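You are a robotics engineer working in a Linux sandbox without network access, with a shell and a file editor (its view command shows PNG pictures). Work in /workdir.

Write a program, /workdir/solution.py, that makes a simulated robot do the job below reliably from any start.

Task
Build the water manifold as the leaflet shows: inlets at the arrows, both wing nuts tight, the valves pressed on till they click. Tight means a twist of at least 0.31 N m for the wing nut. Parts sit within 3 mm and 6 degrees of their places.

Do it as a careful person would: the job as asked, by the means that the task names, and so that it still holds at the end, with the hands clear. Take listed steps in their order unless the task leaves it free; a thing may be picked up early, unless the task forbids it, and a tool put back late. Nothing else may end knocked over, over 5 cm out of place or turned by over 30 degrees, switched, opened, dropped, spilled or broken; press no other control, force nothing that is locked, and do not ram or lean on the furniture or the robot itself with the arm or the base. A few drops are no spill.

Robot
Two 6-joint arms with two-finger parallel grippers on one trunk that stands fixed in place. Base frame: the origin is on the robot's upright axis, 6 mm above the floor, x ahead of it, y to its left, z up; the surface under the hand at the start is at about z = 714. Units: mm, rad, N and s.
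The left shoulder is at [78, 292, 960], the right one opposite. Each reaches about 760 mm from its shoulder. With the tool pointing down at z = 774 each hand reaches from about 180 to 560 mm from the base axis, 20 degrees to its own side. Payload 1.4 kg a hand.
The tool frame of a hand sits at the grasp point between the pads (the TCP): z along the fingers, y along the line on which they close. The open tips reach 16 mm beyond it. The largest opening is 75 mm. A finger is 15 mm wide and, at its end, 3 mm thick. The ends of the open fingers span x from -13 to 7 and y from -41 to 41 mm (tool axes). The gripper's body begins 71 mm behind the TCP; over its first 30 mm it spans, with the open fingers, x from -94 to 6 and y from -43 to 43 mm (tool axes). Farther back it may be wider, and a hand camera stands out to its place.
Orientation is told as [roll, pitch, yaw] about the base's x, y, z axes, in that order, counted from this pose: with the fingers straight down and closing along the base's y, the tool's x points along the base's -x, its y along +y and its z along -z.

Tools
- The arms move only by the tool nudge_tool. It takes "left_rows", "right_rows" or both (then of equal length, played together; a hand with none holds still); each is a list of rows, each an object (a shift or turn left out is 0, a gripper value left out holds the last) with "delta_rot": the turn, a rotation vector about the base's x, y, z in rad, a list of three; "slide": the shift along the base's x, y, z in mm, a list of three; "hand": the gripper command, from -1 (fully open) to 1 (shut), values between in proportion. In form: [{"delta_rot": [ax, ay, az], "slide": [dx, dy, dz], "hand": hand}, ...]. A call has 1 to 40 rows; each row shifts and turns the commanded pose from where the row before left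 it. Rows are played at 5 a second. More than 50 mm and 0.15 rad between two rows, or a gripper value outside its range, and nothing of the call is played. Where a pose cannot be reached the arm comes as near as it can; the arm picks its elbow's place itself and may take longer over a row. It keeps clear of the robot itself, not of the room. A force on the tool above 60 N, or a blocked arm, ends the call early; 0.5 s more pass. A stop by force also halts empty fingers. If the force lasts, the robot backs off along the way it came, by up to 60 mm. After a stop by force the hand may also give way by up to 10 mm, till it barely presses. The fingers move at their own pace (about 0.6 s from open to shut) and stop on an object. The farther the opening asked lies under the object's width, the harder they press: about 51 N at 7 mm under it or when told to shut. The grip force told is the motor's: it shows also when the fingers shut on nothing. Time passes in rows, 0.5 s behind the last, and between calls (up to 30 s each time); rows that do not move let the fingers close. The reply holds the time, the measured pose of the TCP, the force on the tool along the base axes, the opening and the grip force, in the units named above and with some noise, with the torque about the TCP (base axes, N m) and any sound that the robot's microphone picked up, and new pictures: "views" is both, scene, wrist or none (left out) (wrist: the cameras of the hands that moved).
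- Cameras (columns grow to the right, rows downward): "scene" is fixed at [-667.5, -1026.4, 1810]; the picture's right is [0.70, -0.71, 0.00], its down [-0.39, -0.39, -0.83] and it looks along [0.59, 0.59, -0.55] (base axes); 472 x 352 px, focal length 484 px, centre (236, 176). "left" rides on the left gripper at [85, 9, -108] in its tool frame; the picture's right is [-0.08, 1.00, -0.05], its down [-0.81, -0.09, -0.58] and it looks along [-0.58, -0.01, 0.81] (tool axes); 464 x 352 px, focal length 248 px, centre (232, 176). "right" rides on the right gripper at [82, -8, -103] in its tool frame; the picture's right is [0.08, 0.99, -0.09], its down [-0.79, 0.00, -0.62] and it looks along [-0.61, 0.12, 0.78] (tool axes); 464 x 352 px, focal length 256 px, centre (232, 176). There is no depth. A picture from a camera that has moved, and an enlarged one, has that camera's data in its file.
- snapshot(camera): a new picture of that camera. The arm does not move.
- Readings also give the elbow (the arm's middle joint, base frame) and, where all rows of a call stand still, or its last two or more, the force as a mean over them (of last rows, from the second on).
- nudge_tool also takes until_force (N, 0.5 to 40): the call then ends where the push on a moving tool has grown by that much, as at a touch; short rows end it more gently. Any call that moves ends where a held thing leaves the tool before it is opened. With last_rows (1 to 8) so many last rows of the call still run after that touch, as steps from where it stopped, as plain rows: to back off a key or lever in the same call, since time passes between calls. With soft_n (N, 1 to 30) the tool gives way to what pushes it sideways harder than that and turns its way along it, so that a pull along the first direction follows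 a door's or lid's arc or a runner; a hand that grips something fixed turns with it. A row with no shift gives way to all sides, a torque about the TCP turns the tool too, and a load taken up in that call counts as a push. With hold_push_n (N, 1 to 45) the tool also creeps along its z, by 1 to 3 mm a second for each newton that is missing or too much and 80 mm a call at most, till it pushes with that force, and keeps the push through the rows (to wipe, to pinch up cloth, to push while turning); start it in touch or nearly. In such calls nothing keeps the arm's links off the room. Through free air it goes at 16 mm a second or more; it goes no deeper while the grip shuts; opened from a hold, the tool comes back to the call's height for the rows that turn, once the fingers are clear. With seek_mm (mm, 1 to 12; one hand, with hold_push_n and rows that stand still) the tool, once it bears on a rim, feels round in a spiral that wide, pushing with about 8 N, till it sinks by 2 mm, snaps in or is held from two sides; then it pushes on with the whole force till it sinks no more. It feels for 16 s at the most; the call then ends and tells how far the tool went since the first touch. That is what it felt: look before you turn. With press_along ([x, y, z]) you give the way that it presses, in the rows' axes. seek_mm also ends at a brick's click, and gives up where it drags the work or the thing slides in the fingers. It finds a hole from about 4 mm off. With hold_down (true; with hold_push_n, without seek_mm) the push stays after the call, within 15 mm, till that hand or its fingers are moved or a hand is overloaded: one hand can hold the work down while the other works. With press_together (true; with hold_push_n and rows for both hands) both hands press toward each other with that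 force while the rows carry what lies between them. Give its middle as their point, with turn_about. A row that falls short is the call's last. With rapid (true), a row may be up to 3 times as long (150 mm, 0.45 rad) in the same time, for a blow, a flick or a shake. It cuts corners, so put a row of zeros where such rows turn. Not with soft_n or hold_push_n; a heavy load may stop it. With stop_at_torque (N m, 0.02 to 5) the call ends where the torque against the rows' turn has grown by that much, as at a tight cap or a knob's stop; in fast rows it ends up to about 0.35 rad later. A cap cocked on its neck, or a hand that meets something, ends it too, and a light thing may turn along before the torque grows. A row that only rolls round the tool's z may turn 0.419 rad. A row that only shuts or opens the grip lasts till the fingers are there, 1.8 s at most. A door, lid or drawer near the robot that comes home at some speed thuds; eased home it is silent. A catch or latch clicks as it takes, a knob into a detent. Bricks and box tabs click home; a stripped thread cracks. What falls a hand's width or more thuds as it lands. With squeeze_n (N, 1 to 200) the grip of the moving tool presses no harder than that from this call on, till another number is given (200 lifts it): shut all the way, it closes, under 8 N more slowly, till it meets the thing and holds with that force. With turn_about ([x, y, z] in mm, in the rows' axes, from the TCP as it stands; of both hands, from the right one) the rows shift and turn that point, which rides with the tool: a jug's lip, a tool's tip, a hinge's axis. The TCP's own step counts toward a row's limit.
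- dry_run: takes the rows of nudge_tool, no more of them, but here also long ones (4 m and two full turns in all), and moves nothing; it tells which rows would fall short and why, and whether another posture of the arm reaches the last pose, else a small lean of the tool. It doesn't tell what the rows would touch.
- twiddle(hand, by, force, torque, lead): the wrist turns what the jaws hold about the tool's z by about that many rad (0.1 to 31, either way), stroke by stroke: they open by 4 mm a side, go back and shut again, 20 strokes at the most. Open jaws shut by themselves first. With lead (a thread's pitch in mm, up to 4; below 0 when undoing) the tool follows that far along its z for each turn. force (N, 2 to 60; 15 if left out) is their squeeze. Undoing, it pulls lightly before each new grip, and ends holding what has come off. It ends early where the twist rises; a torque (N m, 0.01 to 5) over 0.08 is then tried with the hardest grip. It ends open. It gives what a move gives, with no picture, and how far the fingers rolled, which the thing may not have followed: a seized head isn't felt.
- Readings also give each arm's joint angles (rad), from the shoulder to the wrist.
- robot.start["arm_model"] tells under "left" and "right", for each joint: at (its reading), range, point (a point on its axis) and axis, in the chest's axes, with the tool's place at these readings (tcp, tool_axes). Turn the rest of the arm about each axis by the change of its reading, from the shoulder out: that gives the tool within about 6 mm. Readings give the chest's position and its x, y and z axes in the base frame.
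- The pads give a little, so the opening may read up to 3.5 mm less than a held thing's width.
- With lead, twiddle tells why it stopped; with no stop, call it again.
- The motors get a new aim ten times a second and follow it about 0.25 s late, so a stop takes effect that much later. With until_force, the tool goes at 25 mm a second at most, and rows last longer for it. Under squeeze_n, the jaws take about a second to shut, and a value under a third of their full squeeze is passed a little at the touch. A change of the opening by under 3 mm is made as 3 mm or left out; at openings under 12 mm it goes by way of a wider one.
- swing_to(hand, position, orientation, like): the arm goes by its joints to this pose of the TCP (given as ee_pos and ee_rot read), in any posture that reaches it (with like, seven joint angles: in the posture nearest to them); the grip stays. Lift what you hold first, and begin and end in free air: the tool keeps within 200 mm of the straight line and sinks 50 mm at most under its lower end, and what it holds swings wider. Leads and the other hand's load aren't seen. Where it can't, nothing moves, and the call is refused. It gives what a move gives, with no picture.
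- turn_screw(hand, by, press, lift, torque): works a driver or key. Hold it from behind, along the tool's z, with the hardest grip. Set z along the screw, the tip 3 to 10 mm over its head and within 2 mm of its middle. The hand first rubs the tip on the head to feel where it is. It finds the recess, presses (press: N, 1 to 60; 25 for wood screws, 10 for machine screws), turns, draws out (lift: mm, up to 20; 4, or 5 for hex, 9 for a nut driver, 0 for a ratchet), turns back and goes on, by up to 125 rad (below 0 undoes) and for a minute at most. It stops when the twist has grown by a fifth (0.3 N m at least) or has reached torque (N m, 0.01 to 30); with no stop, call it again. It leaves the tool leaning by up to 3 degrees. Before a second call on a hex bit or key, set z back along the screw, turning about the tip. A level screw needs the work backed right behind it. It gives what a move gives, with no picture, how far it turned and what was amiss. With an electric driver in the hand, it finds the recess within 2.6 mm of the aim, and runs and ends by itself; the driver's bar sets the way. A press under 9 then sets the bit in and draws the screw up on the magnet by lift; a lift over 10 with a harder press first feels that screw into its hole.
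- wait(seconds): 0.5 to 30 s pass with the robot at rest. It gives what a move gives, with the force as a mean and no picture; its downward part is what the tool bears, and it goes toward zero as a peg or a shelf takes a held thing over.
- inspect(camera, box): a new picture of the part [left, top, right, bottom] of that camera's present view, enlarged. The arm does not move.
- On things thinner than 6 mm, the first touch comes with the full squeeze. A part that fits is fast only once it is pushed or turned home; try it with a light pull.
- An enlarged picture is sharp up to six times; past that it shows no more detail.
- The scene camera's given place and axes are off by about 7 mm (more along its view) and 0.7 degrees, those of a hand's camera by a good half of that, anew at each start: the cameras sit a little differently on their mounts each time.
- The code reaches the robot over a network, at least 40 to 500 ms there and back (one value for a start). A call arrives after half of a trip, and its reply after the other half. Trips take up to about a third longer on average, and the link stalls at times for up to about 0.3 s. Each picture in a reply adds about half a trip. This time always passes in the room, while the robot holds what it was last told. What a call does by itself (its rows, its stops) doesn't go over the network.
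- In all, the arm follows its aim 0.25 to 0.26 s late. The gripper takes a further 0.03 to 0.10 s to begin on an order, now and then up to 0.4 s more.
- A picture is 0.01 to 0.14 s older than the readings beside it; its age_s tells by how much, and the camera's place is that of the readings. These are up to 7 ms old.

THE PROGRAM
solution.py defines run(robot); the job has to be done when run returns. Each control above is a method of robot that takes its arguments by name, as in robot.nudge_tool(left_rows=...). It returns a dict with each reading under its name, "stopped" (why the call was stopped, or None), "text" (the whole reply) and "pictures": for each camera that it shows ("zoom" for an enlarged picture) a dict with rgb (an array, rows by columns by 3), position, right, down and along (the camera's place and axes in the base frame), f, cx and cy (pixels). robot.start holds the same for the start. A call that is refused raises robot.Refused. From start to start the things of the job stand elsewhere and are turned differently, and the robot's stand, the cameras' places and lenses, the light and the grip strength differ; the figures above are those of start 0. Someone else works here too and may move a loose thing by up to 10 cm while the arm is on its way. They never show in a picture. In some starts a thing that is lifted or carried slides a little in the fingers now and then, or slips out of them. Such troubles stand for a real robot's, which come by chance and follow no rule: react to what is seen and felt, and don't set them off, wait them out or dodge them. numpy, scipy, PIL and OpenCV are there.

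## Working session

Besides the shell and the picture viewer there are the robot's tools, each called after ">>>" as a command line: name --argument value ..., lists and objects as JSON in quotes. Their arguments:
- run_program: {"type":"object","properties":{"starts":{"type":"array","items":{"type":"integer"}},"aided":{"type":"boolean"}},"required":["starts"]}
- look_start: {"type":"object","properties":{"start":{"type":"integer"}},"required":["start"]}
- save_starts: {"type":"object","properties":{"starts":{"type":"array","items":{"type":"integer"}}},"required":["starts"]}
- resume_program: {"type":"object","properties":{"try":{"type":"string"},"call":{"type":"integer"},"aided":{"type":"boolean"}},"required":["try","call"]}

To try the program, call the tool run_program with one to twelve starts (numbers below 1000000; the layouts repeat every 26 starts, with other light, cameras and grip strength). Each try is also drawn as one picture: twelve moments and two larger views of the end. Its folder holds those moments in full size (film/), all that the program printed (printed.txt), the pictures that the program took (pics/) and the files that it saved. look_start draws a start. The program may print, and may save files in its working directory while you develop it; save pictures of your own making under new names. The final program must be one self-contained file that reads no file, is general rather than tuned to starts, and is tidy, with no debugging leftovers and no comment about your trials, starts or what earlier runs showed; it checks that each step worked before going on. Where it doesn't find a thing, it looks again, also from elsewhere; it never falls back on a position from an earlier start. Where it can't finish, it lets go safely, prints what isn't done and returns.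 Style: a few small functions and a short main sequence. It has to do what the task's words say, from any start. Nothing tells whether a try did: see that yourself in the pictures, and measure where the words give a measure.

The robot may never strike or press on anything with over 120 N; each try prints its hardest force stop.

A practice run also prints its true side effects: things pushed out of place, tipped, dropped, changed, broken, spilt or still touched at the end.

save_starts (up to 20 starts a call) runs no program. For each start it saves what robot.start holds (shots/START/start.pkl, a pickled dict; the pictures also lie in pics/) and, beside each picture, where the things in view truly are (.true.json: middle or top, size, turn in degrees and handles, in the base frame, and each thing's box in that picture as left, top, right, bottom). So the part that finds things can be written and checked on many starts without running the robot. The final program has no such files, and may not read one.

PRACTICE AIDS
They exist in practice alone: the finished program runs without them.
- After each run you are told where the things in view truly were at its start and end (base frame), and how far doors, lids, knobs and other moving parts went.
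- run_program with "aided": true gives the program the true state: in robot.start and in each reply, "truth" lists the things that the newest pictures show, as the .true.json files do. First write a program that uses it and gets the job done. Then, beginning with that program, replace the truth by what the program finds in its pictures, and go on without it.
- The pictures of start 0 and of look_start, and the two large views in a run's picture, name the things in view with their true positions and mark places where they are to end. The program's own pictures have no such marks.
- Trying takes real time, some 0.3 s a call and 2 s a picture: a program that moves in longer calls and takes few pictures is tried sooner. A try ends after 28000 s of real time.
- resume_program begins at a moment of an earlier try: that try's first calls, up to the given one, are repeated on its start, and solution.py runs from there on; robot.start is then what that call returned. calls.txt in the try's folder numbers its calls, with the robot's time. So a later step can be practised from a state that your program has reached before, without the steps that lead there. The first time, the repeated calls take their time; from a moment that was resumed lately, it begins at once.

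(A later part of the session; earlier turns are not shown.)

View /workdir/pics/008_start3.png

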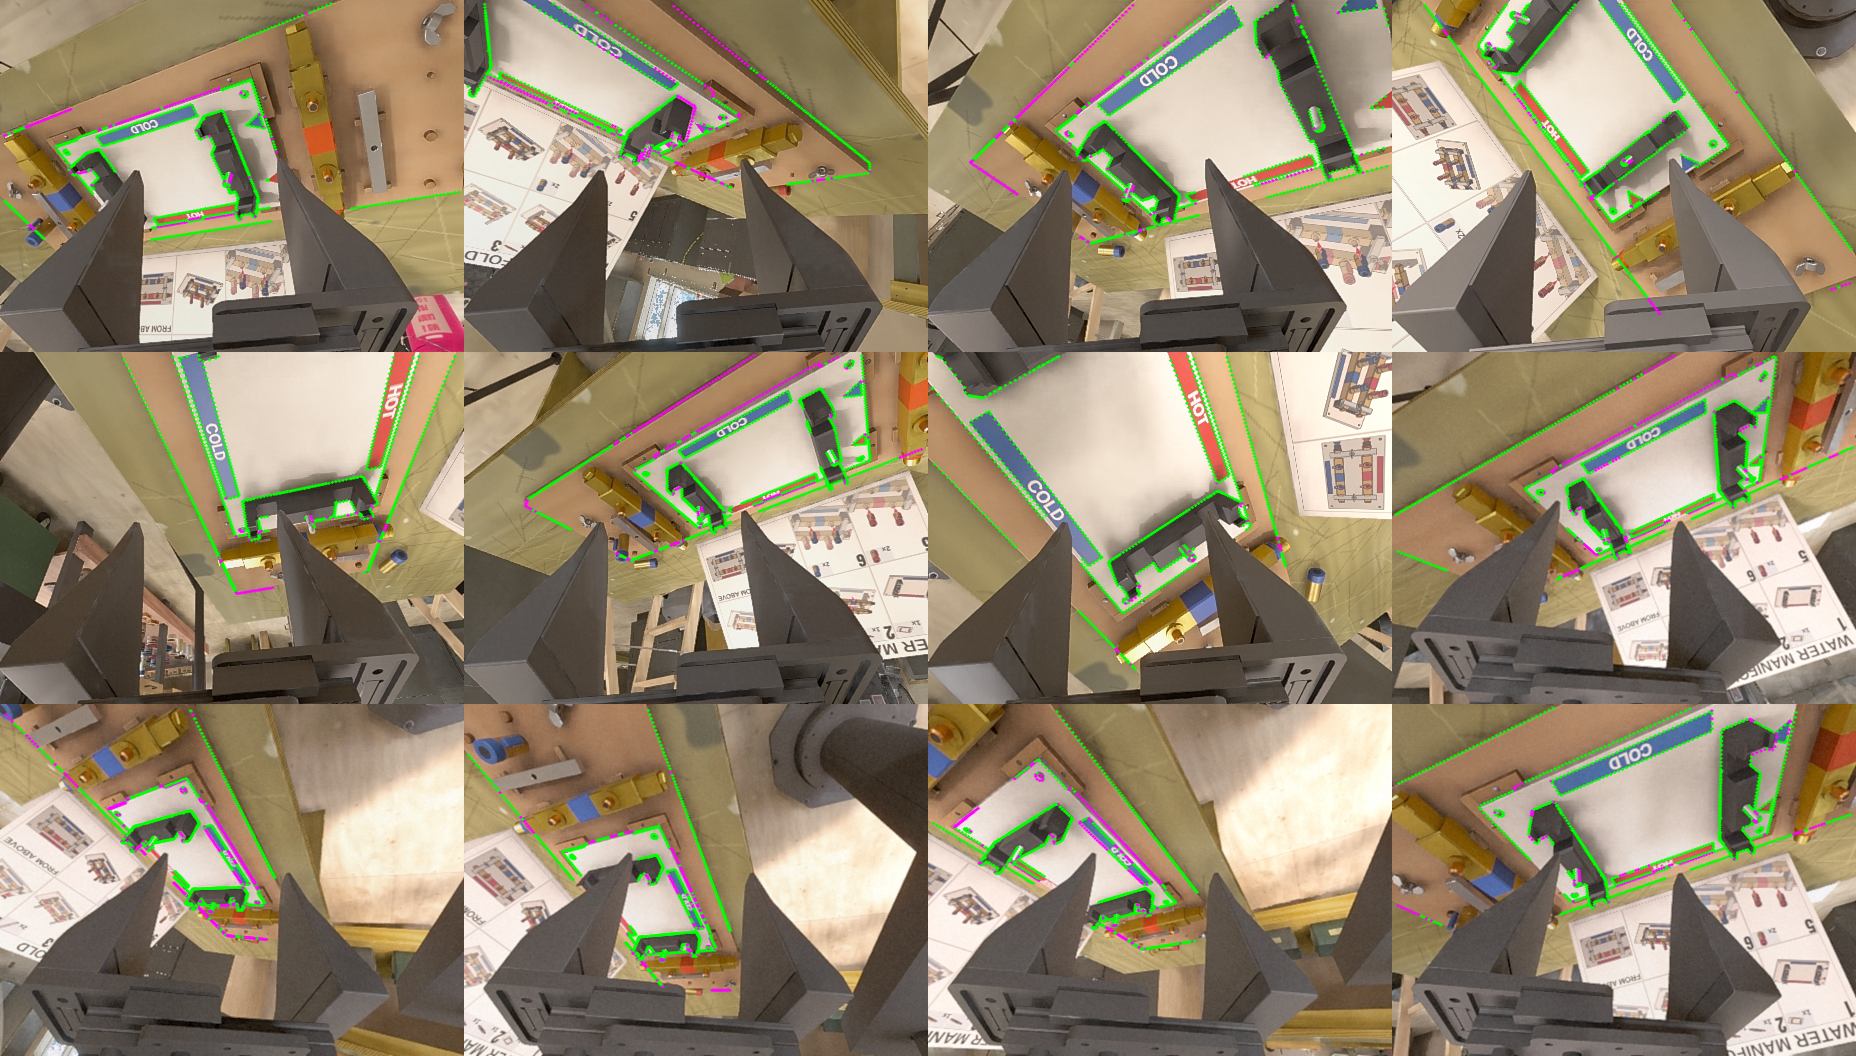

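```bash
cd /workdir; ls; ls src dev runs; cat mk.sh; wc -l src/*.py dev/*.py
```

```text
dev
mk.sh
mont.py
pics
runs
shots
solution.py
src
start0
truth.py
dev:
__pycache__
an10.py
an7.py
an8.py
an9.py
ba0.py
base.py
boardT.pkl
cal.pkl
cams0.pkl
eng.py
m_board.py
tri.py
vw.py

runs:
002_start1
004_start3
005_start0
006_start0
007_start0
008_start0
008_start14
008_start3
008_start8
009_start3
009_start8

src:
a_geom.py
c_fit.py
d_arm.py
x_cal.py
x_pulse.py
#!/bin/bash
# usage: mk.sh parts...  -> solution.py
cd /workdir/src; cat "$@" > /workdir/solution.py
  110 src/a_geom.py
  118 src/c_fit.py
  117 src/d_arm.py
   29 src/x_cal.py
   19 src/x_pulse.py
   19 dev/an10.py
   16 dev/an7.py
   30 dev/an8.py
   27 dev/an9.py
   28 dev/ba0.py
   67 dev/base.py
   60 dev/eng.py
   40 dev/m_board.py
   16 dev/tri.py
   18 dev/vw.py
  714 total
```

```bash
cd /workdir; cat src/a_geom.py src/d_arm.py
```

```text
import itertools

import cv2
import numpy as np
from scipy.spatial import ConvexHull
from scipy.spatial.transform import Rotation

X, Y, Z = np.eye(3)
rad = np.radians


# ---------------------------------------------------------------- poses (4 x 4 matrices, mm)

def unit(v):
    return v / np.maximum(np.linalg.norm(v, axis=-1, keepdims=True), 1e-12)


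def pose(position=(0, 0, 0), turn=(0, 0, 0)):
    """A pose from a position and a rotation (vector or matrix)."""
    T, turn = np.eye(4), np.asarray(turn, float)
    T[:3, :3] = turn if turn.ndim == 2 else cv2.Rodrigues(turn)[0]
    T[:3, 3] = position
    return T


def spin(axis, degrees):
    return pose(turn=axis * rad(degrees))


def inv(T):
    return pose(-T[:3, 3] @ T[:3, :3], T[:3, :3].T)


def carry(T, points):
    return np.asarray(points, float) @ T[:3, :3].T + T[:3, 3]


def moved(T, step):
    """T shifted by step[:3] and turned about its own origin by step[3:], in the outer axes."""
    return pose(T[:3, 3] + step[:3], pose(turn=step[3:])[:3, :3] @ T[:3, :3])


def between(A, B):
    """The step that moves A to B."""
    return np.r_[B[:3, 3] - A[:3, 3], Rotation.from_matrix(B[:3, :3] @ A[:3, :3].T).as_rotvec()]


def gap(A, B):
    """Distance (mm) and angle (degrees) between two poses."""
    step = between(A, B)
    return np.linalg.norm(step[:3]), np.degrees(np.linalg.norm(step[3:]))


# ---------------------------------------------------------------- shapes made of convex solids

def box(x, y, z):
    return np.array(list(itertools.product(x, y, z)), float)


def lathe(profile, x=0, y=0, sides=24):
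    """Corners of an upright round solid; profile lists (radius, z)."""
    a = (np.arange(sides) + 0.5) * 2 * np.pi / sides
    return np.vstack([np.c_[x + r * np.cos(a), y + r * np.sin(a), np.full(sides, z)] for r, z in profile])


def both(value):
    return -value, value


class Shape:
    """Convex solids, each a (material, corners) pair, with points strung along their edges."""

    def __init__(self, solids, spacing):
        self.solids, samples = [], []
        for material, corners in solids:
            hull = ConvexHull(corners)
            planes = hull.equations[np.unique(hull.equations.round(4) + 0.0, axis=0, return_index=True)[1]]
            middle = (corners.min(0) + corners.max(0)) / 2
            self.solids.append((material, planes, middle, np.linalg.norm(corners - middle, axis=1).max()))
            for face, k in itertools.product(range(len(hull.simplices)), range(3)):
                other = hull.neighbors[face, k]
                n1, n2 = hull.equations[face, :3], hull.equations[other, :3]
                if other > face and n1 @ n2 < 0.9999:
                    a, b = corners[np.delete(hull.simplices[face], k)]
                    count = int(np.linalg.norm(b - a) / spacing) + 1
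                    samples += [np.r_[a + (b - a) * (i + 0.5) / count, unit(b - a), n1, n2] for i in range(count)]
        self.points, self.tangents, self.face1, self.face2 = np.split(np.array(samples), 4, axis=1)

    def hit(self, T, eye, rays):
        """Distance and material of the first solid on each unit ray from eye."""
        eye, rays = carry(inv(T), eye), rays @ T[:3, :3]
        depth, found = np.full(len(rays), np.inf), np.zeros(len(rays), int)
        for material, planes, middle, radius in self.solids:
            offset = middle - eye
            near = np.flatnonzero(offset @ offset - (rays @ offset) ** 2 < radius ** 2)
            slope = rays[near] @ planes[:, :3].T + 1e-12
            t = -(planes[:, :3] @ eye + planes[:, 3]) / slope
            enter, leave = np.where(slope < 0, t, 0).max(1), np.where(slope > 0, t, np.inf).min(1)
            first = (enter < leave) & (enter < depth[near])
            depth[near[first]], found[near[first]] = enter[first], material
        return depth, found

    def clearance(self, T, points):
        """Distance of each point from the shape, below zero inside; underrated beyond edges."""
        points = carry(inv(T), points)
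        out = np.full(len(points), 30.0)
        for _, planes, middle, radius in self.solids:
            near = np.flatnonzero(((points - middle) ** 2).sum(1) < (radius + 30) ** 2)
            out[near] = np.minimum(out[near], (points[near] @ planes[:, :3].T + planes[:, 3]).max(1))
        return out


# ---------------------------------------------------------------- the arms

DOWN = np.diag([-1.0, 1, -1])
SIDES = {"left": 1, "right": -1}
WRIST = np.array([-44.0, 0, -166])
UPPER_ARM, FOREARM, CRANK, WRIST_LINK = 264.0, 252.2, 0.2405, 74.5
LOWEST = np.array([-2.0, -1.2, 0.50, -1.46, -1.40, -1.98])
HIGHEST = np.array([2.0, 1.9, 2.90, 1.48, 1.40, 1.98])
STICTION = np.array([0.005, 0.022, 0.016, 0.016, 0.014, 0.016])


def joints_at(side, T):
    """The six joint angles that put the TCP at T (one pose or a stack of them)."""
    x, z = T[..., :3, 0], T[..., :3, 2]
    wrist = T[..., :3, 3] + T[..., :3, :3] @ WRIST - [60, 300 * SIDES[side], 960]
    ahead = unit(wrist * [1, 1, 0])
    across = np.cross(Z, ahead)
    link = np.arctan2(np.vecdot(z, ahead), z[..., 2]) % (2 * np.pi)
    out, up = np.vecdot(wrist, ahead) - 20 - WRIST_LINK * np.sin(link), wrist[..., 2] - WRIST_LINK * np.cos(link)
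    bend = np.arccos(np.clip((out ** 2 + up ** 2 - UPPER_ARM ** 2 - FOREARM ** 2) / (2 * UPPER_ARM * FOREARM), -1, 1))
    shoulder = np.arctan2(out, up) - np.arctan2(FOREARM * np.sin(bend), UPPER_ARM + FOREARM * np.cos(bend))
    pivot = unit(np.cross(across, z))
    return np.stack([np.arctan2(ahead[..., 1], ahead[..., 0]), shoulder, bend + CRANK, link - shoulder - bend - CRANK,
                     np.arcsin(np.clip(np.vecdot(z, across), -1, 1)),
                     np.arctan2(np.vecdot(x, np.cross(z, pivot)), np.vecdot(x, pivot))], -1)


def tool_at(side, q):
    """The pose of the TCP at the joint angles q."""
    ahead, across = np.array([[np.cos(q[0]), np.sin(q[0]), 0], [-np.sin(q[0]), np.cos(q[0]), 0]])
    upper, fore, link = (np.sin(a) * ahead + np.cos(a) * Z for a in (q[1], q[1] + q[2] - CRANK, q[1:4].sum()))
    wrist = [60, 300 * SIDES[side], 960] + 20 * ahead + UPPER_ARM * upper + FOREARM * fore + WRIST_LINK * link
    z, pivot = np.cos(q[4]) * link + np.sin(q[4]) * across, np.cross(across, link)
    x = np.cos(q[5]) * pivot + np.sin(q[5]) * np.cross(z, pivot)
    axes = np.c_[x, np.cross(z, x), z]
    return pose(wrist - axes @ WRIST, axes)


def leeway(q):
    """How far (rad) the joints stay inside their working range."""
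    return np.minimum(q - LOWEST, HIGHEST - q).min(-1)


class Arm:
    """One arm, driven in the poses that its motors read, with the joints' friction allowed for."""

    def __init__(self, robot, side):
        self.robot, self.side = robot, side
        self.read(robot.start)
        self.aim, self.lead = self.tool, np.array([-STICTION, STICTION])

    def read(self, reply):
        self.reply = reply
        turn = Rotation.from_euler("xyz", reply[self.side + "_ee_rot"]).as_matrix()
        self.tool = pose(reply[self.side + "_ee_pos"], turn @ DOWN)
        self.q = joints_at(self.side, self.tool)
        self.opening = reply[self.side + "_opening"]
        self.force = np.array(reply[self.side + "_contact_force"])

    def play(self, aims, hand=None, **options):
        """Send the commanded pose through aims. Tells whether all rows were played."""
        rows = []
        for aim in aims:
            step = between(self.aim, aim)
            count = int(max(np.linalg.norm(step[:3]) / 48, np.linalg.norm(step[3:]) / 0.145)) + 1
            rows += [{"slide": (step[:3] / count).tolist(), "delta_rot": (step[3:] / count).tolist()}] * count
            self.aim = aim
        if hand is not None:
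            rows[0] = dict(rows[0], hand=hand)
        for first in range(0, len(rows), 40):
            self.read(self.robot.nudge_tool(**{self.side + "_rows": rows[first:first + 40]}, **options))
            if self.reply["stopped"] or "out of reach" in self.reply["text"]:
                self.aim = self.tool
                return False
        return True

    def drive(self, path, rest=1, learn=True, **options):
        """Follow a path of joint angles, each joint commanded ahead by what it needs to get moving."""
        before, aims, way = self.q, [], np.zeros(6)
        for last, q in zip([self.q, *path], path):
            way = np.where(np.abs(q - last) > 0.0007, np.sign(q - last), way)
            command = q + np.where(way == 0, self.lead.mean(0), self.lead[(way > 0) * 1, range(6)])
            aims.append(tool_at(self.side, command))
        done = self.play(aims + aims[-1:] * rest, **options)
        if done and learn:
            for j in np.flatnonzero(way):
                own, lag = int(way[j] > 0), command[j] - self.q[j]
                self.lead[own, j] += (0.7 if abs(self.q[j] - before[j]) > 0.001 else 1.0) * (lag - self.lead[own, j])
                width = np.clip(self.lead[1, j] - self.lead[0, j], STICTION[j], 3 * STICTION[j])
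                self.lead[1 - own, j] = self.lead[own, j] - way[j] * width
        return done

    def line(self, goal, pace=30, **options):
        """Go straight to a pose, pace mm a row."""
        step = between(self.tool, goal)
        count = int(max(np.linalg.norm(step[:3]) / pace, np.linalg.norm(step[3:]) / (0.004 * pace))) + 1
        path = np.array([moved(self.tool, step * (i + 1) / count) for i in range(count)])
        return self.drive(joints_at(self.side, path), **options)

    def swing(self, goal):
        """Go to a pose along a straight line of joint angles."""
        step = joints_at(self.side, goal) - self.q
        count = int(np.abs(step / [0.07, 0.07, 0.09, 0.12, 0.12, 0.12]).max()) + 1
        return self.drive([self.q + step * (i + 1) / count for i in range(count)])

    def settle(self, goal, within=0.6, tries=6):
        """Correct the rest error until the TCP reads within so many mm (and degrees) of the goal."""
        for _ in range(tries):
            if max(gap(self.tool, goal)) < within:
                return True
            self.drive([joints_at(self.side, goal)])
        return max(gap(self.tool, goal)) < within

    def set_jaws(self, opening, **options):
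        self.play([self.aim], hand=float(np.clip(1 - opening / 37.5, -1, 1)), **options)
```

```bash
cd /workdir; cat src/c_fit.py dev/eng.py dev/m_board.py dev/base.py dev/vw.py; cat src/x_pulse.py
```

```text
# ---------------------------------------------------------------- fitting shapes to pictures

class View:
    """A picture with its camera's pose and its colour gradients."""

    def __init__(self, picture, camera):
        self.rgb, self.camera = picture["rgb"], camera
        self.f, self.centre = picture["f"], np.array([picture["cx"], picture["cy"]]) - 0.5
        self.size = np.array(self.rgb.shape[1::-1])
        r, g, b = cv2.split(np.log(cv2.GaussianBlur(self.rgb.astype(np.float32), (0, 0), 0.8) + 25))
        self.tones = cv2.merge([(r + g + b) / 3, 1.5 * (r - g), 1.5 * (b - (r + g) / 2)])
        self.slopes = [cv2.Sobel(self.tones, -1, dx, 1 - dx, scale=1 / 8) for dx in (1, 0)]

    def project(self, points):
        local = carry(inv(self.camera), points)
        return self.centre + self.f * local[..., :2] / np.maximum(local[..., 2:], 1)

    def rays(self, pixels):
        flat = (np.asarray(pixels, float) - self.centre) / self.f
        return unit(np.concatenate([flat, np.ones_like(flat[..., :1])], -1)) @ self.camera[:3, :3].T

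    def shows(self, pixels, margin=3):
        return ((pixels > margin) & (pixels < self.size - 1 - margin)).all(-1)

    def edge_strength(self, pixels, normals):
        """Contrast across the normals (n, 2) at the pixels (n, k, 2)."""
        gx, gy = (sample(slope, pixels) for slope in self.slopes)
        nx, ny = normals[:, None, :1], normals[:, None, 1:]
        across, along = (np.linalg.norm(g, axis=-1) for g in (gx * nx + gy * ny, gy * nx - gx * ny))
        return np.maximum(across - 0.7 * along, 0)


def sample(image, pixels):
    return cv2.remap(image, pixels.astype(np.float32), None, cv2.INTER_LINEAR)


def first_hit(scene, eye, rays):
    depths, materials = zip(*[shape.hit(T, eye, rays) for shape, T in scene])
    return np.min(depths, 0), np.choose(np.argmin(depths, 0), materials)


def outline(view, shape, T, others=()):
    """Edge points of the shape that the view shows with different materials on their two sides."""
    eye, scene = view.camera[:3, 3], [(shape, T), *others]
    sight = carry(inv(T), eye) - shape.points
    front1, front2 = (shape.face1 * sight).sum(1) > 0, (shape.face2 * sight).sum(1) > 0
    crease = front1 & front2 & ((shape.face1 * shape.face2).sum(1) < 0.8)
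    index = np.flatnonzero((front1 != front2) | crease)
    index = index[view.shows(view.project(carry(T, shape.points[index])))]
    points = carry(T, shape.points[index])
    pixels, distance = view.project(points), np.linalg.norm(points - eye, axis=1)
    along = view.project(points + 0.1 * shape.tangents[index] @ T[:3, :3].T) - pixels
    normals = unit(along[:, ::-1] * [1, -1])
    depth, material = first_hit(scene, eye, view.rays(np.vstack([pixels + k * normals for k in (-1.2, 0, 1.2)])))
    depth, material = depth.reshape(3, -1), material.reshape(3, -1)
    keep = (material[0] != material[2]) & (depth[1] > distance - 0.6) & (depth.min(0) > distance - 12)
    keep &= (material != VAGUE).all(0) & (np.linalg.norm(along, axis=1) > 0.02 * view.f / distance)
    return index[keep], pixels[keep], normals[keep]


def nearest_edges(view, pixels, normals, reach):
    """Offset along each normal to the most likely edge, and how far that edge can be trusted."""
    steps = np.arange(-np.ceil(reach) - 1, np.ceil(reach) + 2)
    strength = view.edge_strength(pixels[:, None] + steps[:, None] * normals[:, None], normals)
    inner = strength[:, 1:-1]
    peaks = np.where((inner >= strength[:, :-2]) & (inner >= strength[:, 2:]), inner, 0)
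    rows, best = np.arange(len(pixels)), np.argmax(np.sqrt(peaks) * np.exp(-0.5 * (steps[1:-1] / reach) ** 2), 1)
    a, b, c = (strength[rows, best + k] for k in range(3))
    offset = steps[best + 1] + np.clip(0.5 * (a - c) / np.minimum(a - 2 * b + c, -1e-6), -0.5, 0.5)
    return offset, np.clip((peaks[rows, best] - 0.012) / 0.05, 0, 1)


def fit(views, shape, T, others=(), spread=(10, 0.1), reaches=(8, 5, 3, 2), known=None):
    """Refine the pose T so that the shape's outline lies on the edges in the views.

    Returns the pose, the share of the outline that met an edge, and the pose's information matrix.
    """
    start = T
    known = np.diag(np.repeat(np.array(spread, float) ** -2, 3)) if known is None else known
    for reach in reaches:
        found = []
        for view in views:
            index, pixels, normals = outline(view, shape, T, others)
            if len(index):
                offset, trust = nearest_edges(view, pixels, normals, reach)
                found.append((view, shape.points[index], normals, (pixels * normals).sum(1) + offset, trust))
        if not found:
            return T, 0.0, known
        trust = np.concatenate([f[4] for f in found])
        for scale in (reach, reach / 2, reach / 3, reach / 3):
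            error, jacobian = map(np.concatenate, zip(*[edge_errors(T, *f[:4]) for f in found]))
            weight = 0.2 * trust / (1 + (error / scale) ** 2) ** 2
            information = jacobian.T * weight @ jacobian + known
            T = moved(T, np.linalg.solve(information, jacobian.T * weight @ error + known @ between(T, start)))
    return T, float(np.mean(np.sqrt(trust) * (np.abs(error) < 1.2))), information


def edge_errors(T, view, points, normals, seen):
    """Pixel errors across the edges, and how a step of the pose T changes them."""
    points = carry(T, points)
    local = carry(inv(view.camera), points)
    flat = (local[:, :2] / local[:, 2:] * normals).sum(1)
    slope = np.c_[normals, -flat] * view.f / local[:, 2:] @ view.camera[:3, :3].T
    return seen - view.f * flat - normals @ view.centre, np.c_[slope, np.cross(points - T[:3, 3], slope)]


def slide(view, shape, T, reach, others=(), step=1):
    """Shift T across the view by up to reach pixels to where its outline meets most edges."""
    index, pixels, normals = outline(view, shape, T, others)
    if len(index) < 10:
        return T, 0.0
    every = len(index) // 300 + 1
    shifts = np.mgrid[-reach:reach + 1:step, -reach:reach + 1:step].reshape(2, -1).T
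    score = np.sqrt(np.minimum(view.edge_strength(pixels[::every, None] + shifts, normals[::every]), 0.1) / 0.1).mean(0)
    depth = carry(inv(view.camera), carry(T, shape.points[index]))[:, 2].mean()
    return pose(view.camera[:3, :2] @ shifts[score.argmax()] * depth / view.f) @ T, float(score.max())
import sys
src=''.join(open('/workdir/src/'+f).read() for f in ('a_geom.py','c_fit.py','d_arm.py'))
exec(compile(src,'core','exec'))
from vw import *
np.set_printoptions(precision=2,suppress=True,linewidth=170)
WOOD,WHITE,BLACK,STEEL,RED,BLUE,BRASS,COPPER,VAGUE,FINGER=range(1,11)
def camera_of(p):
    U,_,Vt=np.linalg.svd(np.column_stack([p['right'],p['down'],p['along']])); return pose(p['position'],U@Vt)
def getview(run,n):
    p=load(run,n); v=View(p,camera_of(p)); v.name=p['name']; return v
def draw(view,items,s=2,others=(),gamma=0.7,r=3):
    im=cv2.resize(((view.rgb/255.)**gamma*255).astype(np.uint8),None,fx=s,fy=s,interpolation=cv2.INTER_CUBIC)
    for k,(sh,T) in enumerate(items):
        idx,px,nm=outline(view,sh,T,[o for j,o in enumerate(items) if j!=k]+list(others))
        if not len(idx): continue
        off,tr=nearest_edges(view,px,nm,r)
        for p,o,t in zip(px,off,tr):
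            c=(0,255,0) if abs(o)<1.2 and t>0.2 else (255,0,255)
            cv2.circle(im,tuple(np.round(((p+0.5)*s-0.5)*16).astype(int)),14,c,-1,cv2.LINE_AA,4)
    cv2.putText(im,getattr(view,'name',''),(3,12),0,0.45,(255,255,0),1)
    return im
def pfit(make,P,free,groups,others=lambda g:(),spacing=3,reaches=(8,5,3,2,2),verbose=True):
    """groups: list of [views,T]; fit params + poses"""
    P=dict(P)
    for reach in reaches:
        base=make(P); sh=Shape(base,spacing)
        # sample provenance by nearest edge pair
        prov=[]
        for si,(m,c) in enumerate(base):
            hull=ConvexHull(c)
            for face,k in itertools.product(range(len(hull.simplices)),range(3)):
                o=hull.neighbors[face,k]
                if o>face and hull.equations[face,:3]@hull.equations[o,:3]<0.9999:
                    i,j=np.delete(hull.simplices[face],k); n=int(np.linalg.norm(c[j]-c[i])/spacing)+1
                    prov+=[(si,i,j,(t+.5)/n) for t in range(n)]
        offs=np.cumsum([0]+[len(c) for m,c in base]); prov=np.array(prov)
        I=(offs[prov[:,0].astype(int)]+prov[:,1]).astype(int);J=(offs[prov[:,0].astype(int)]+prov[:,2]).astype(int);F=prov[:,3:]
        def pts(P):
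            V=np.vstack([c for m,c in make(P)]); return V[I]*(1-F)+V[J]*F
        p0=pts(P); dP=np.stack([(pts({**P,k:P[k]+1e-3})-p0)/1e-3 for k in free],-1)
        obs=[]
        for gi,(views,T) in enumerate(groups):
            for v in views:
                idx,px,nm=outline(v,sh,T,others(gi))
                if len(idx)<3: continue
                off,tr=nearest_edges(v,px,nm,reach); obs.append((gi,v,idx,nm,(px*nm).sum(1)+off,tr))
        dp=np.zeros(len(free)); n=len(free)+6*len(groups)
        for scale in (reach,reach/2,reach/3,reach/3):
            H=np.diag(np.r_[np.full(len(free),0.3),np.tile([.01]*3+[30]*3,len(groups))]); g=np.zeros(n); E=[];TR=[]
            for gi,v,idx,nm,seen,tr in obs:
                T=groups[gi][1]; e,j=edge_errors(T,v,p0[idx]+dP[idx]@dp,nm,seen)
                A=np.zeros((len(e),n)); A[:,:len(free)]=np.einsum('ni,nik->nk',j[:,:3]@T[:3,:3],dP[idx]); A[:,len(free)+6*gi:len(free)+6*gi+6]=j
                w=tr/(1+(e/scale)**2)**2; H+=A.T*w@A; g+=A.T*w@e; E.append(e);TR.append(tr)
            d=np.linalg.solve(H,g); dp+=d[:len(free)]
            for gi in range(len(groups)): groups[gi][1]=moved(groups[gi][1],d[len(free)+6*gi:][:6])
        for k,v in zip(free,dp): P[k]+=v
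    sd=np.sqrt(np.diag(np.linalg.inv(H)))[:len(free)]
    E=np.concatenate(E);TR=np.concatenate(TR)
    if verbose: print(', '.join('%s=%.2f(%.2f)'%(k,P[k],s) for k,s in zip(free,sd)),'| inl %.2f med %.2f'%(np.mean((abs(E)<1.2)&(TR>.2)),np.median(abs(E[TR>.2]))))
    return P
from eng import *
PB=dict(t=10,lo=86,li=70,ly=75,sx=79,sy=139,sr=4,ax=42,aw=10,at=129,ab=147,ty=96,tb=42,tt=66,tr=3,bw=12,bx=68,fl=18,mx=30,px=54,pz=42,ez=52,ei=8.5,ex=57,jx=130,jy=360,ch=3)
def board(p):
    t=p['t']; S=[(WOOD,box(both(p['jx']),both(p['jy']),(-15,0))),(WHITE,box(both(90),both(150),(0,t)))]
    for s,col in((-1,BLUE),(1,RED)):
        S.append((col,box((s*p['li'],s*p['lo']),both(p['ly']),(t-1,t+.05))))
        S.append((col,np.array([(x,y,z) for x,y in((s*p['ax'],p['at']),(s*p['ax']-p['aw'],p['ab']),(s*p['ax']+p['aw'],p['ab'])) for z in(t-1,t+.05)])))
        y=s*p['ty']; w=(y-p['bw'],y+p['bw'])
        S.append((BLACK,box(both(p['bx']),w,(t,p['fl']))))
        c=p['ch']
        S.append((BLACK,np.vstack([box(both(p['mx']),w,(t,p['tb']-c)),box(both(p['mx']-c),(w[0]+c,w[1]-c),(p['tb'],))])))
        S.append((STEEL,lathe([(p['tr'],p['tb']-1),(p['tr'],p['tt']-.6),(p['tr']-.6,p['tt'])],0,y,16)))
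        for u in(-1,1):
            S.append((STEEL,lathe([(p['sr'],t-1),(p['sr'],t+.3)],u*p['sx'],s*p['sy'],8)))
            S.append((BLACK,box((u*p['px'],u*p['bx']),w,(t,p['pz']))))
            for k in(-1,1): S.append((BLACK,box((u*p['ex'],u*p['bx']),(y+k*p['ei'],y+k*p['bw']),(p['pz']-1,p['ez']))))
            S.append((WOOD,box((u*90,u*102),(s*112,s*162),(0,8)))); S.append((WOOD,box((u*46,u*102),(s*150,s*162),(0,8))))
    return S
def fingers(tool,o=75):
    out=[]
    for s in(-1,1):
        out.append((VAGUE,np.vstack([box((-17,11),(s*(o/2-3),s*(o/2+7)),(19,)),box((-70,14),(s*(o/2-3),s*(o/2+30)),(-70,))])))
    out.append((VAGUE,box((-96,12),(-70,70),(-68,-100))))
    return Shape(out,50),tool
def toolpose(run,n,side):
    import base
    for k in range(n,-1,-1):
        f=glob.glob(f'/workdir/runs/{run}*/log/{k:04d}.pkl'); o=pickle.load(open(f[0],'rb'))[2]
        if side+'_ee_pos' in o: return pose(o[side+'_ee_pos'],base.Rof(o[side+'_ee_rot']))
if __name__=='__main__':
    sets=[('right',10,11,12,13),('right',15,16,17,18),('right',21,22,23,24),('right',3,),('left',50,51,52,53),('right',26,27)]
    sh=Shape(board(PB),4); G=[];O=[]
    for s in sets:
        vs=[getview('006',n) for n in s[1:]]; T=pose((409,-32,729),Z*rad(2)); o=[fingers(toolpose('006',s[1],s[0]))]
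        T,sc=slide(vs[0],sh,T,30,o); T,q,_=fit(vs[:1],sh,T,o,(30,.1),(10,8,5,3,2)); print(s,sc,q,between(pose((409,-32,729),Z*rad(2)),T)*[1,1,1,57,57,57])
        G.append([vs,T]);O.append(o)
    P=pfit(board,PB,[k for k in PB if k not in('ch',)],G,lambda g:O[g],reaches=(12,10,8,6,4,3,2))
    sh=Shape(board(P),3)
    save([draw(v,[(sh,T)],1.5 and 2,O[i]) for i,(vs,T) in enumerate(G) for v in vs if v.name[:3] in('010','012','017','022')])
    pickle.dump([(s,T) for s,(v,T) in zip(sets,G)],open('boardT.pkl','wb'))
import numpy as np, pickle, os
from scipy.spatial.transform import Rotation as Rot
np.set_printoptions(precision=2,suppress=True,linewidth=160)
R0=np.diag([-1.,1,-1])
def Rof(rpy): return Rot.from_euler('xyz',rpy).as_matrix()@R0
def rpyof(R): return Rot.from_matrix(R@R0).as_euler('xyz')
def rv(v): return Rot.from_rotvec(v).as_matrix()
def logR(R): return Rot.from_matrix(R).as_rotvec()
class Log:
    def __init__(s,robot):
        s.r=robot; s.start=robot.start; s.Refused=robot.Refused; s.n=0; s.last=robot.start
        os.makedirs('log',exist_ok=True); s.save('start',{},robot.start)
    def save(s,name,kw,out):
        pickle.dump((name,kw,out),open('log/%04d.pkl'%s.n,'wb')); s.n+=1
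    def __getattr__(s,name):
        def f(**kw):
            out=getattr(s.r,name)(**kw); s.save(name,kw,out)
            if 'left_ee_pos' in out: s.last=out
            return out
        return f
class Arm:
    def __init__(s,rb,side):
        s.rb=rb;s.side=side; s.p,s.R=s.pose()
    def pose(s):
        r=s.rb.last; return np.array(r[s.side+'_ee_pos']),Rof(r[s.side+'_ee_rot'])
    def go(s,p,R=None,step=35,ang=0.13,hand=None,**kw):
        R=s.R if R is None else R
        d=np.array(p)-s.p; w=logR(R@s.R.T)
        n=int(max(1,np.ceil(np.linalg.norm(d)/step),np.ceil(np.linalg.norm(w)/ang)))
        row=dict(slide=list(map(float,d/n)),delta_rot=list(map(float,w/n)))
        if hand is not None: row['hand']=hand
        r=s.rb.nudge_tool(**{s.side+'_rows':[row]*n},**kw)
        s.p=np.array(p,float);s.R=R
        q,Q=s.pose()
        print(s.side,'go',s.p,'err',q-s.p,np.degrees(logR(Q@R.T)),'F',r[s.side+'_contact_force'],r['stopped'])
        return r

Z=np.array([0,0,1.])
def unit(v): v=np.asarray(v,float); return v/np.linalg.norm(v)
SH={'left':np.array([60,300,960.]),'right':np.array([60,-300,960.])}
WR=np.array([-44.,0,-166.3])
def ik(side,p,R):
    """q1 (ccw), q2, q4, q5, q6, q7 ; reach"""
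    W=p+R@WR-SH[side]
    q1=np.arctan2(W[1],W[0]); u=np.array([np.cos(q1),np.sin(q1),0]); n=np.cross(Z,u)
    z=R[:,2]; s=z@n; d=unit(z-s*n)   # link j5->j6 direction
    a=np.arctan2(d@u,d[2])%(2*np.pi)
    P=W-74*d; r=P@u-20; h=P[2]; D=np.hypot(r,h)
    c=(D*D-264**2-252.3**2)/(2*264*252.3); e=np.arccos(np.clip(c,-1,1))
    q2=np.arctan2(r,h)-np.arctan2(252.3*np.sin(e),264+252.3*np.cos(e)); q4=e+0.240
    q5=a-q2-q4; q6=np.arcsin(s); ax=np.cross(n,d)  # j6 axis (= tool x at zero roll)
    q7=np.arctan2(R[:,0]@np.cross(z,ax),R[:,0]@ax)
    return np.array([q1,q2,q4,q5,q6,q7]),D
def fk(side,q):
    q1,q2,q4,q5,q6,q7=q
    u=np.array([np.cos(q1),np.sin(q1),0]); n=np.cross(Z,u)
    dr=lambda a:np.sin(a)*u+np.cos(a)*Z
    d=dr(q2+q4+q5); W=SH[side]+20*u+264*dr(q2)+252.3*dr(q2+q4-0.240)+74*d
    z=np.cos(q6)*d+np.sin(q6)*n; ax=np.cross(n,d); x=np.cos(q7)*ax+np.sin(q7)*np.cross(z,ax)
    R=np.column_stack([x,np.cross(z,x),z]); return W-R@WR,R
def proj(pic,P):
    d=np.asarray(P,float)-pic['position']; z=d@pic['along']
    return np.stack([pic['cx']+pic['f']*(d@pic['right'])/z,pic['cy']+pic['f']*(d@pic['down'])/z],-1)
def zoom(rb,cam,uv,k):
    w,h=464/k,352/k
    x=float(np.clip(uv[0]-w/2,0,464-w)); y=float(np.clip(uv[1]-h/2,0,352-h))
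    return rb.inspect(camera=cam,box=[x,y,x+w,y+h])['pictures']['zoom']
import json,cv2,numpy as np,pickle,glob
from PIL import Image
def load(run,n):
    f=glob.glob(f'/workdir/runs/{run}*/pics/{n:03d}_*.png')[0]
    d=json.load(open(f[:-4]+'.json')); d={k:(np.array(v) if isinstance(v,list) else v) for k,v in d.items()}
    d['rgb']=np.array(Image.open(f).convert('RGB')); d['name']=f.split('/')[-1][:-4]; return d
def grid(pic,s=3,step=20,gamma=0.6):
    im=cv2.resize(((pic['rgb']/255.)**gamma*255).astype(np.uint8),None,fx=s,fy=s,interpolation=cv2.INTER_CUBIC)
    for x in range(0,464,step):
        cv2.putText(im,str(x),(x*s,10),0,0.35,(0,255,0),1)
        for y in range(0,352,step): cv2.drawMarker(im,(x*s,y*s),(0,255,0),0,5)
    for y in range(0,352,step): cv2.putText(im,str(y),(0,y*s+4),0,0.35,(0,255,0),1)
    return im
def save(ims,out='/workdir/pics/m.png',cols=2):
    ims=list(ims); h=max(i.shape[0] for i in ims); w=max(i.shape[1] for i in ims)
    rows=(len(ims)+cols-1)//cols; M=np.zeros((rows*h,min(cols,len(ims))*w,3),np.uint8)
    for k,i in enumerate(ims): M[k//cols*h:k//cols*h+i.shape[0],k%cols*w:k%cols*w+i.shape[1]]=i
    Image.fromarray(M).save(out)

import sys; sys.path.insert(0,'/workdir/dev')
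from base import Log
import pickle
def run(robot):
    rb=robot; rng=np.random.default_rng(1); rec=[]
    for s in SIDES:
        A=Arm(rb,s)
        for k,G in enumerate([pose((400,200*SIDES[s],900),DOWN),pose((540,150*SIDES[s],900),spin(Y,-30)[:3,:3]@DOWN)]):
            A.swing(G)
            for i in range(90):
                q=A.q; on=rng.random(6)<0.4
                pull=on*rng.choice([-1,1],6)*(STICTION*rng.uniform(0.4,1.5,6)+rng.uniform(0,0.008,6))
                pull=np.where(np.abs(q-joints_at(s,G))>0.02,np.abs(pull)*np.sign(joints_at(s,G)-q),pull)
                n=[2,4][i%2]
                A.play([tool_at(s,q+pull)]*n+[tool_at(s,q)])
                rec.append((s,k,n,pull,A.q-q))
        A.swing(pose((250,380*SIDES[s],1000),DOWN))
    pickle.dump(rec,open('rec.pkl','wb'))
```

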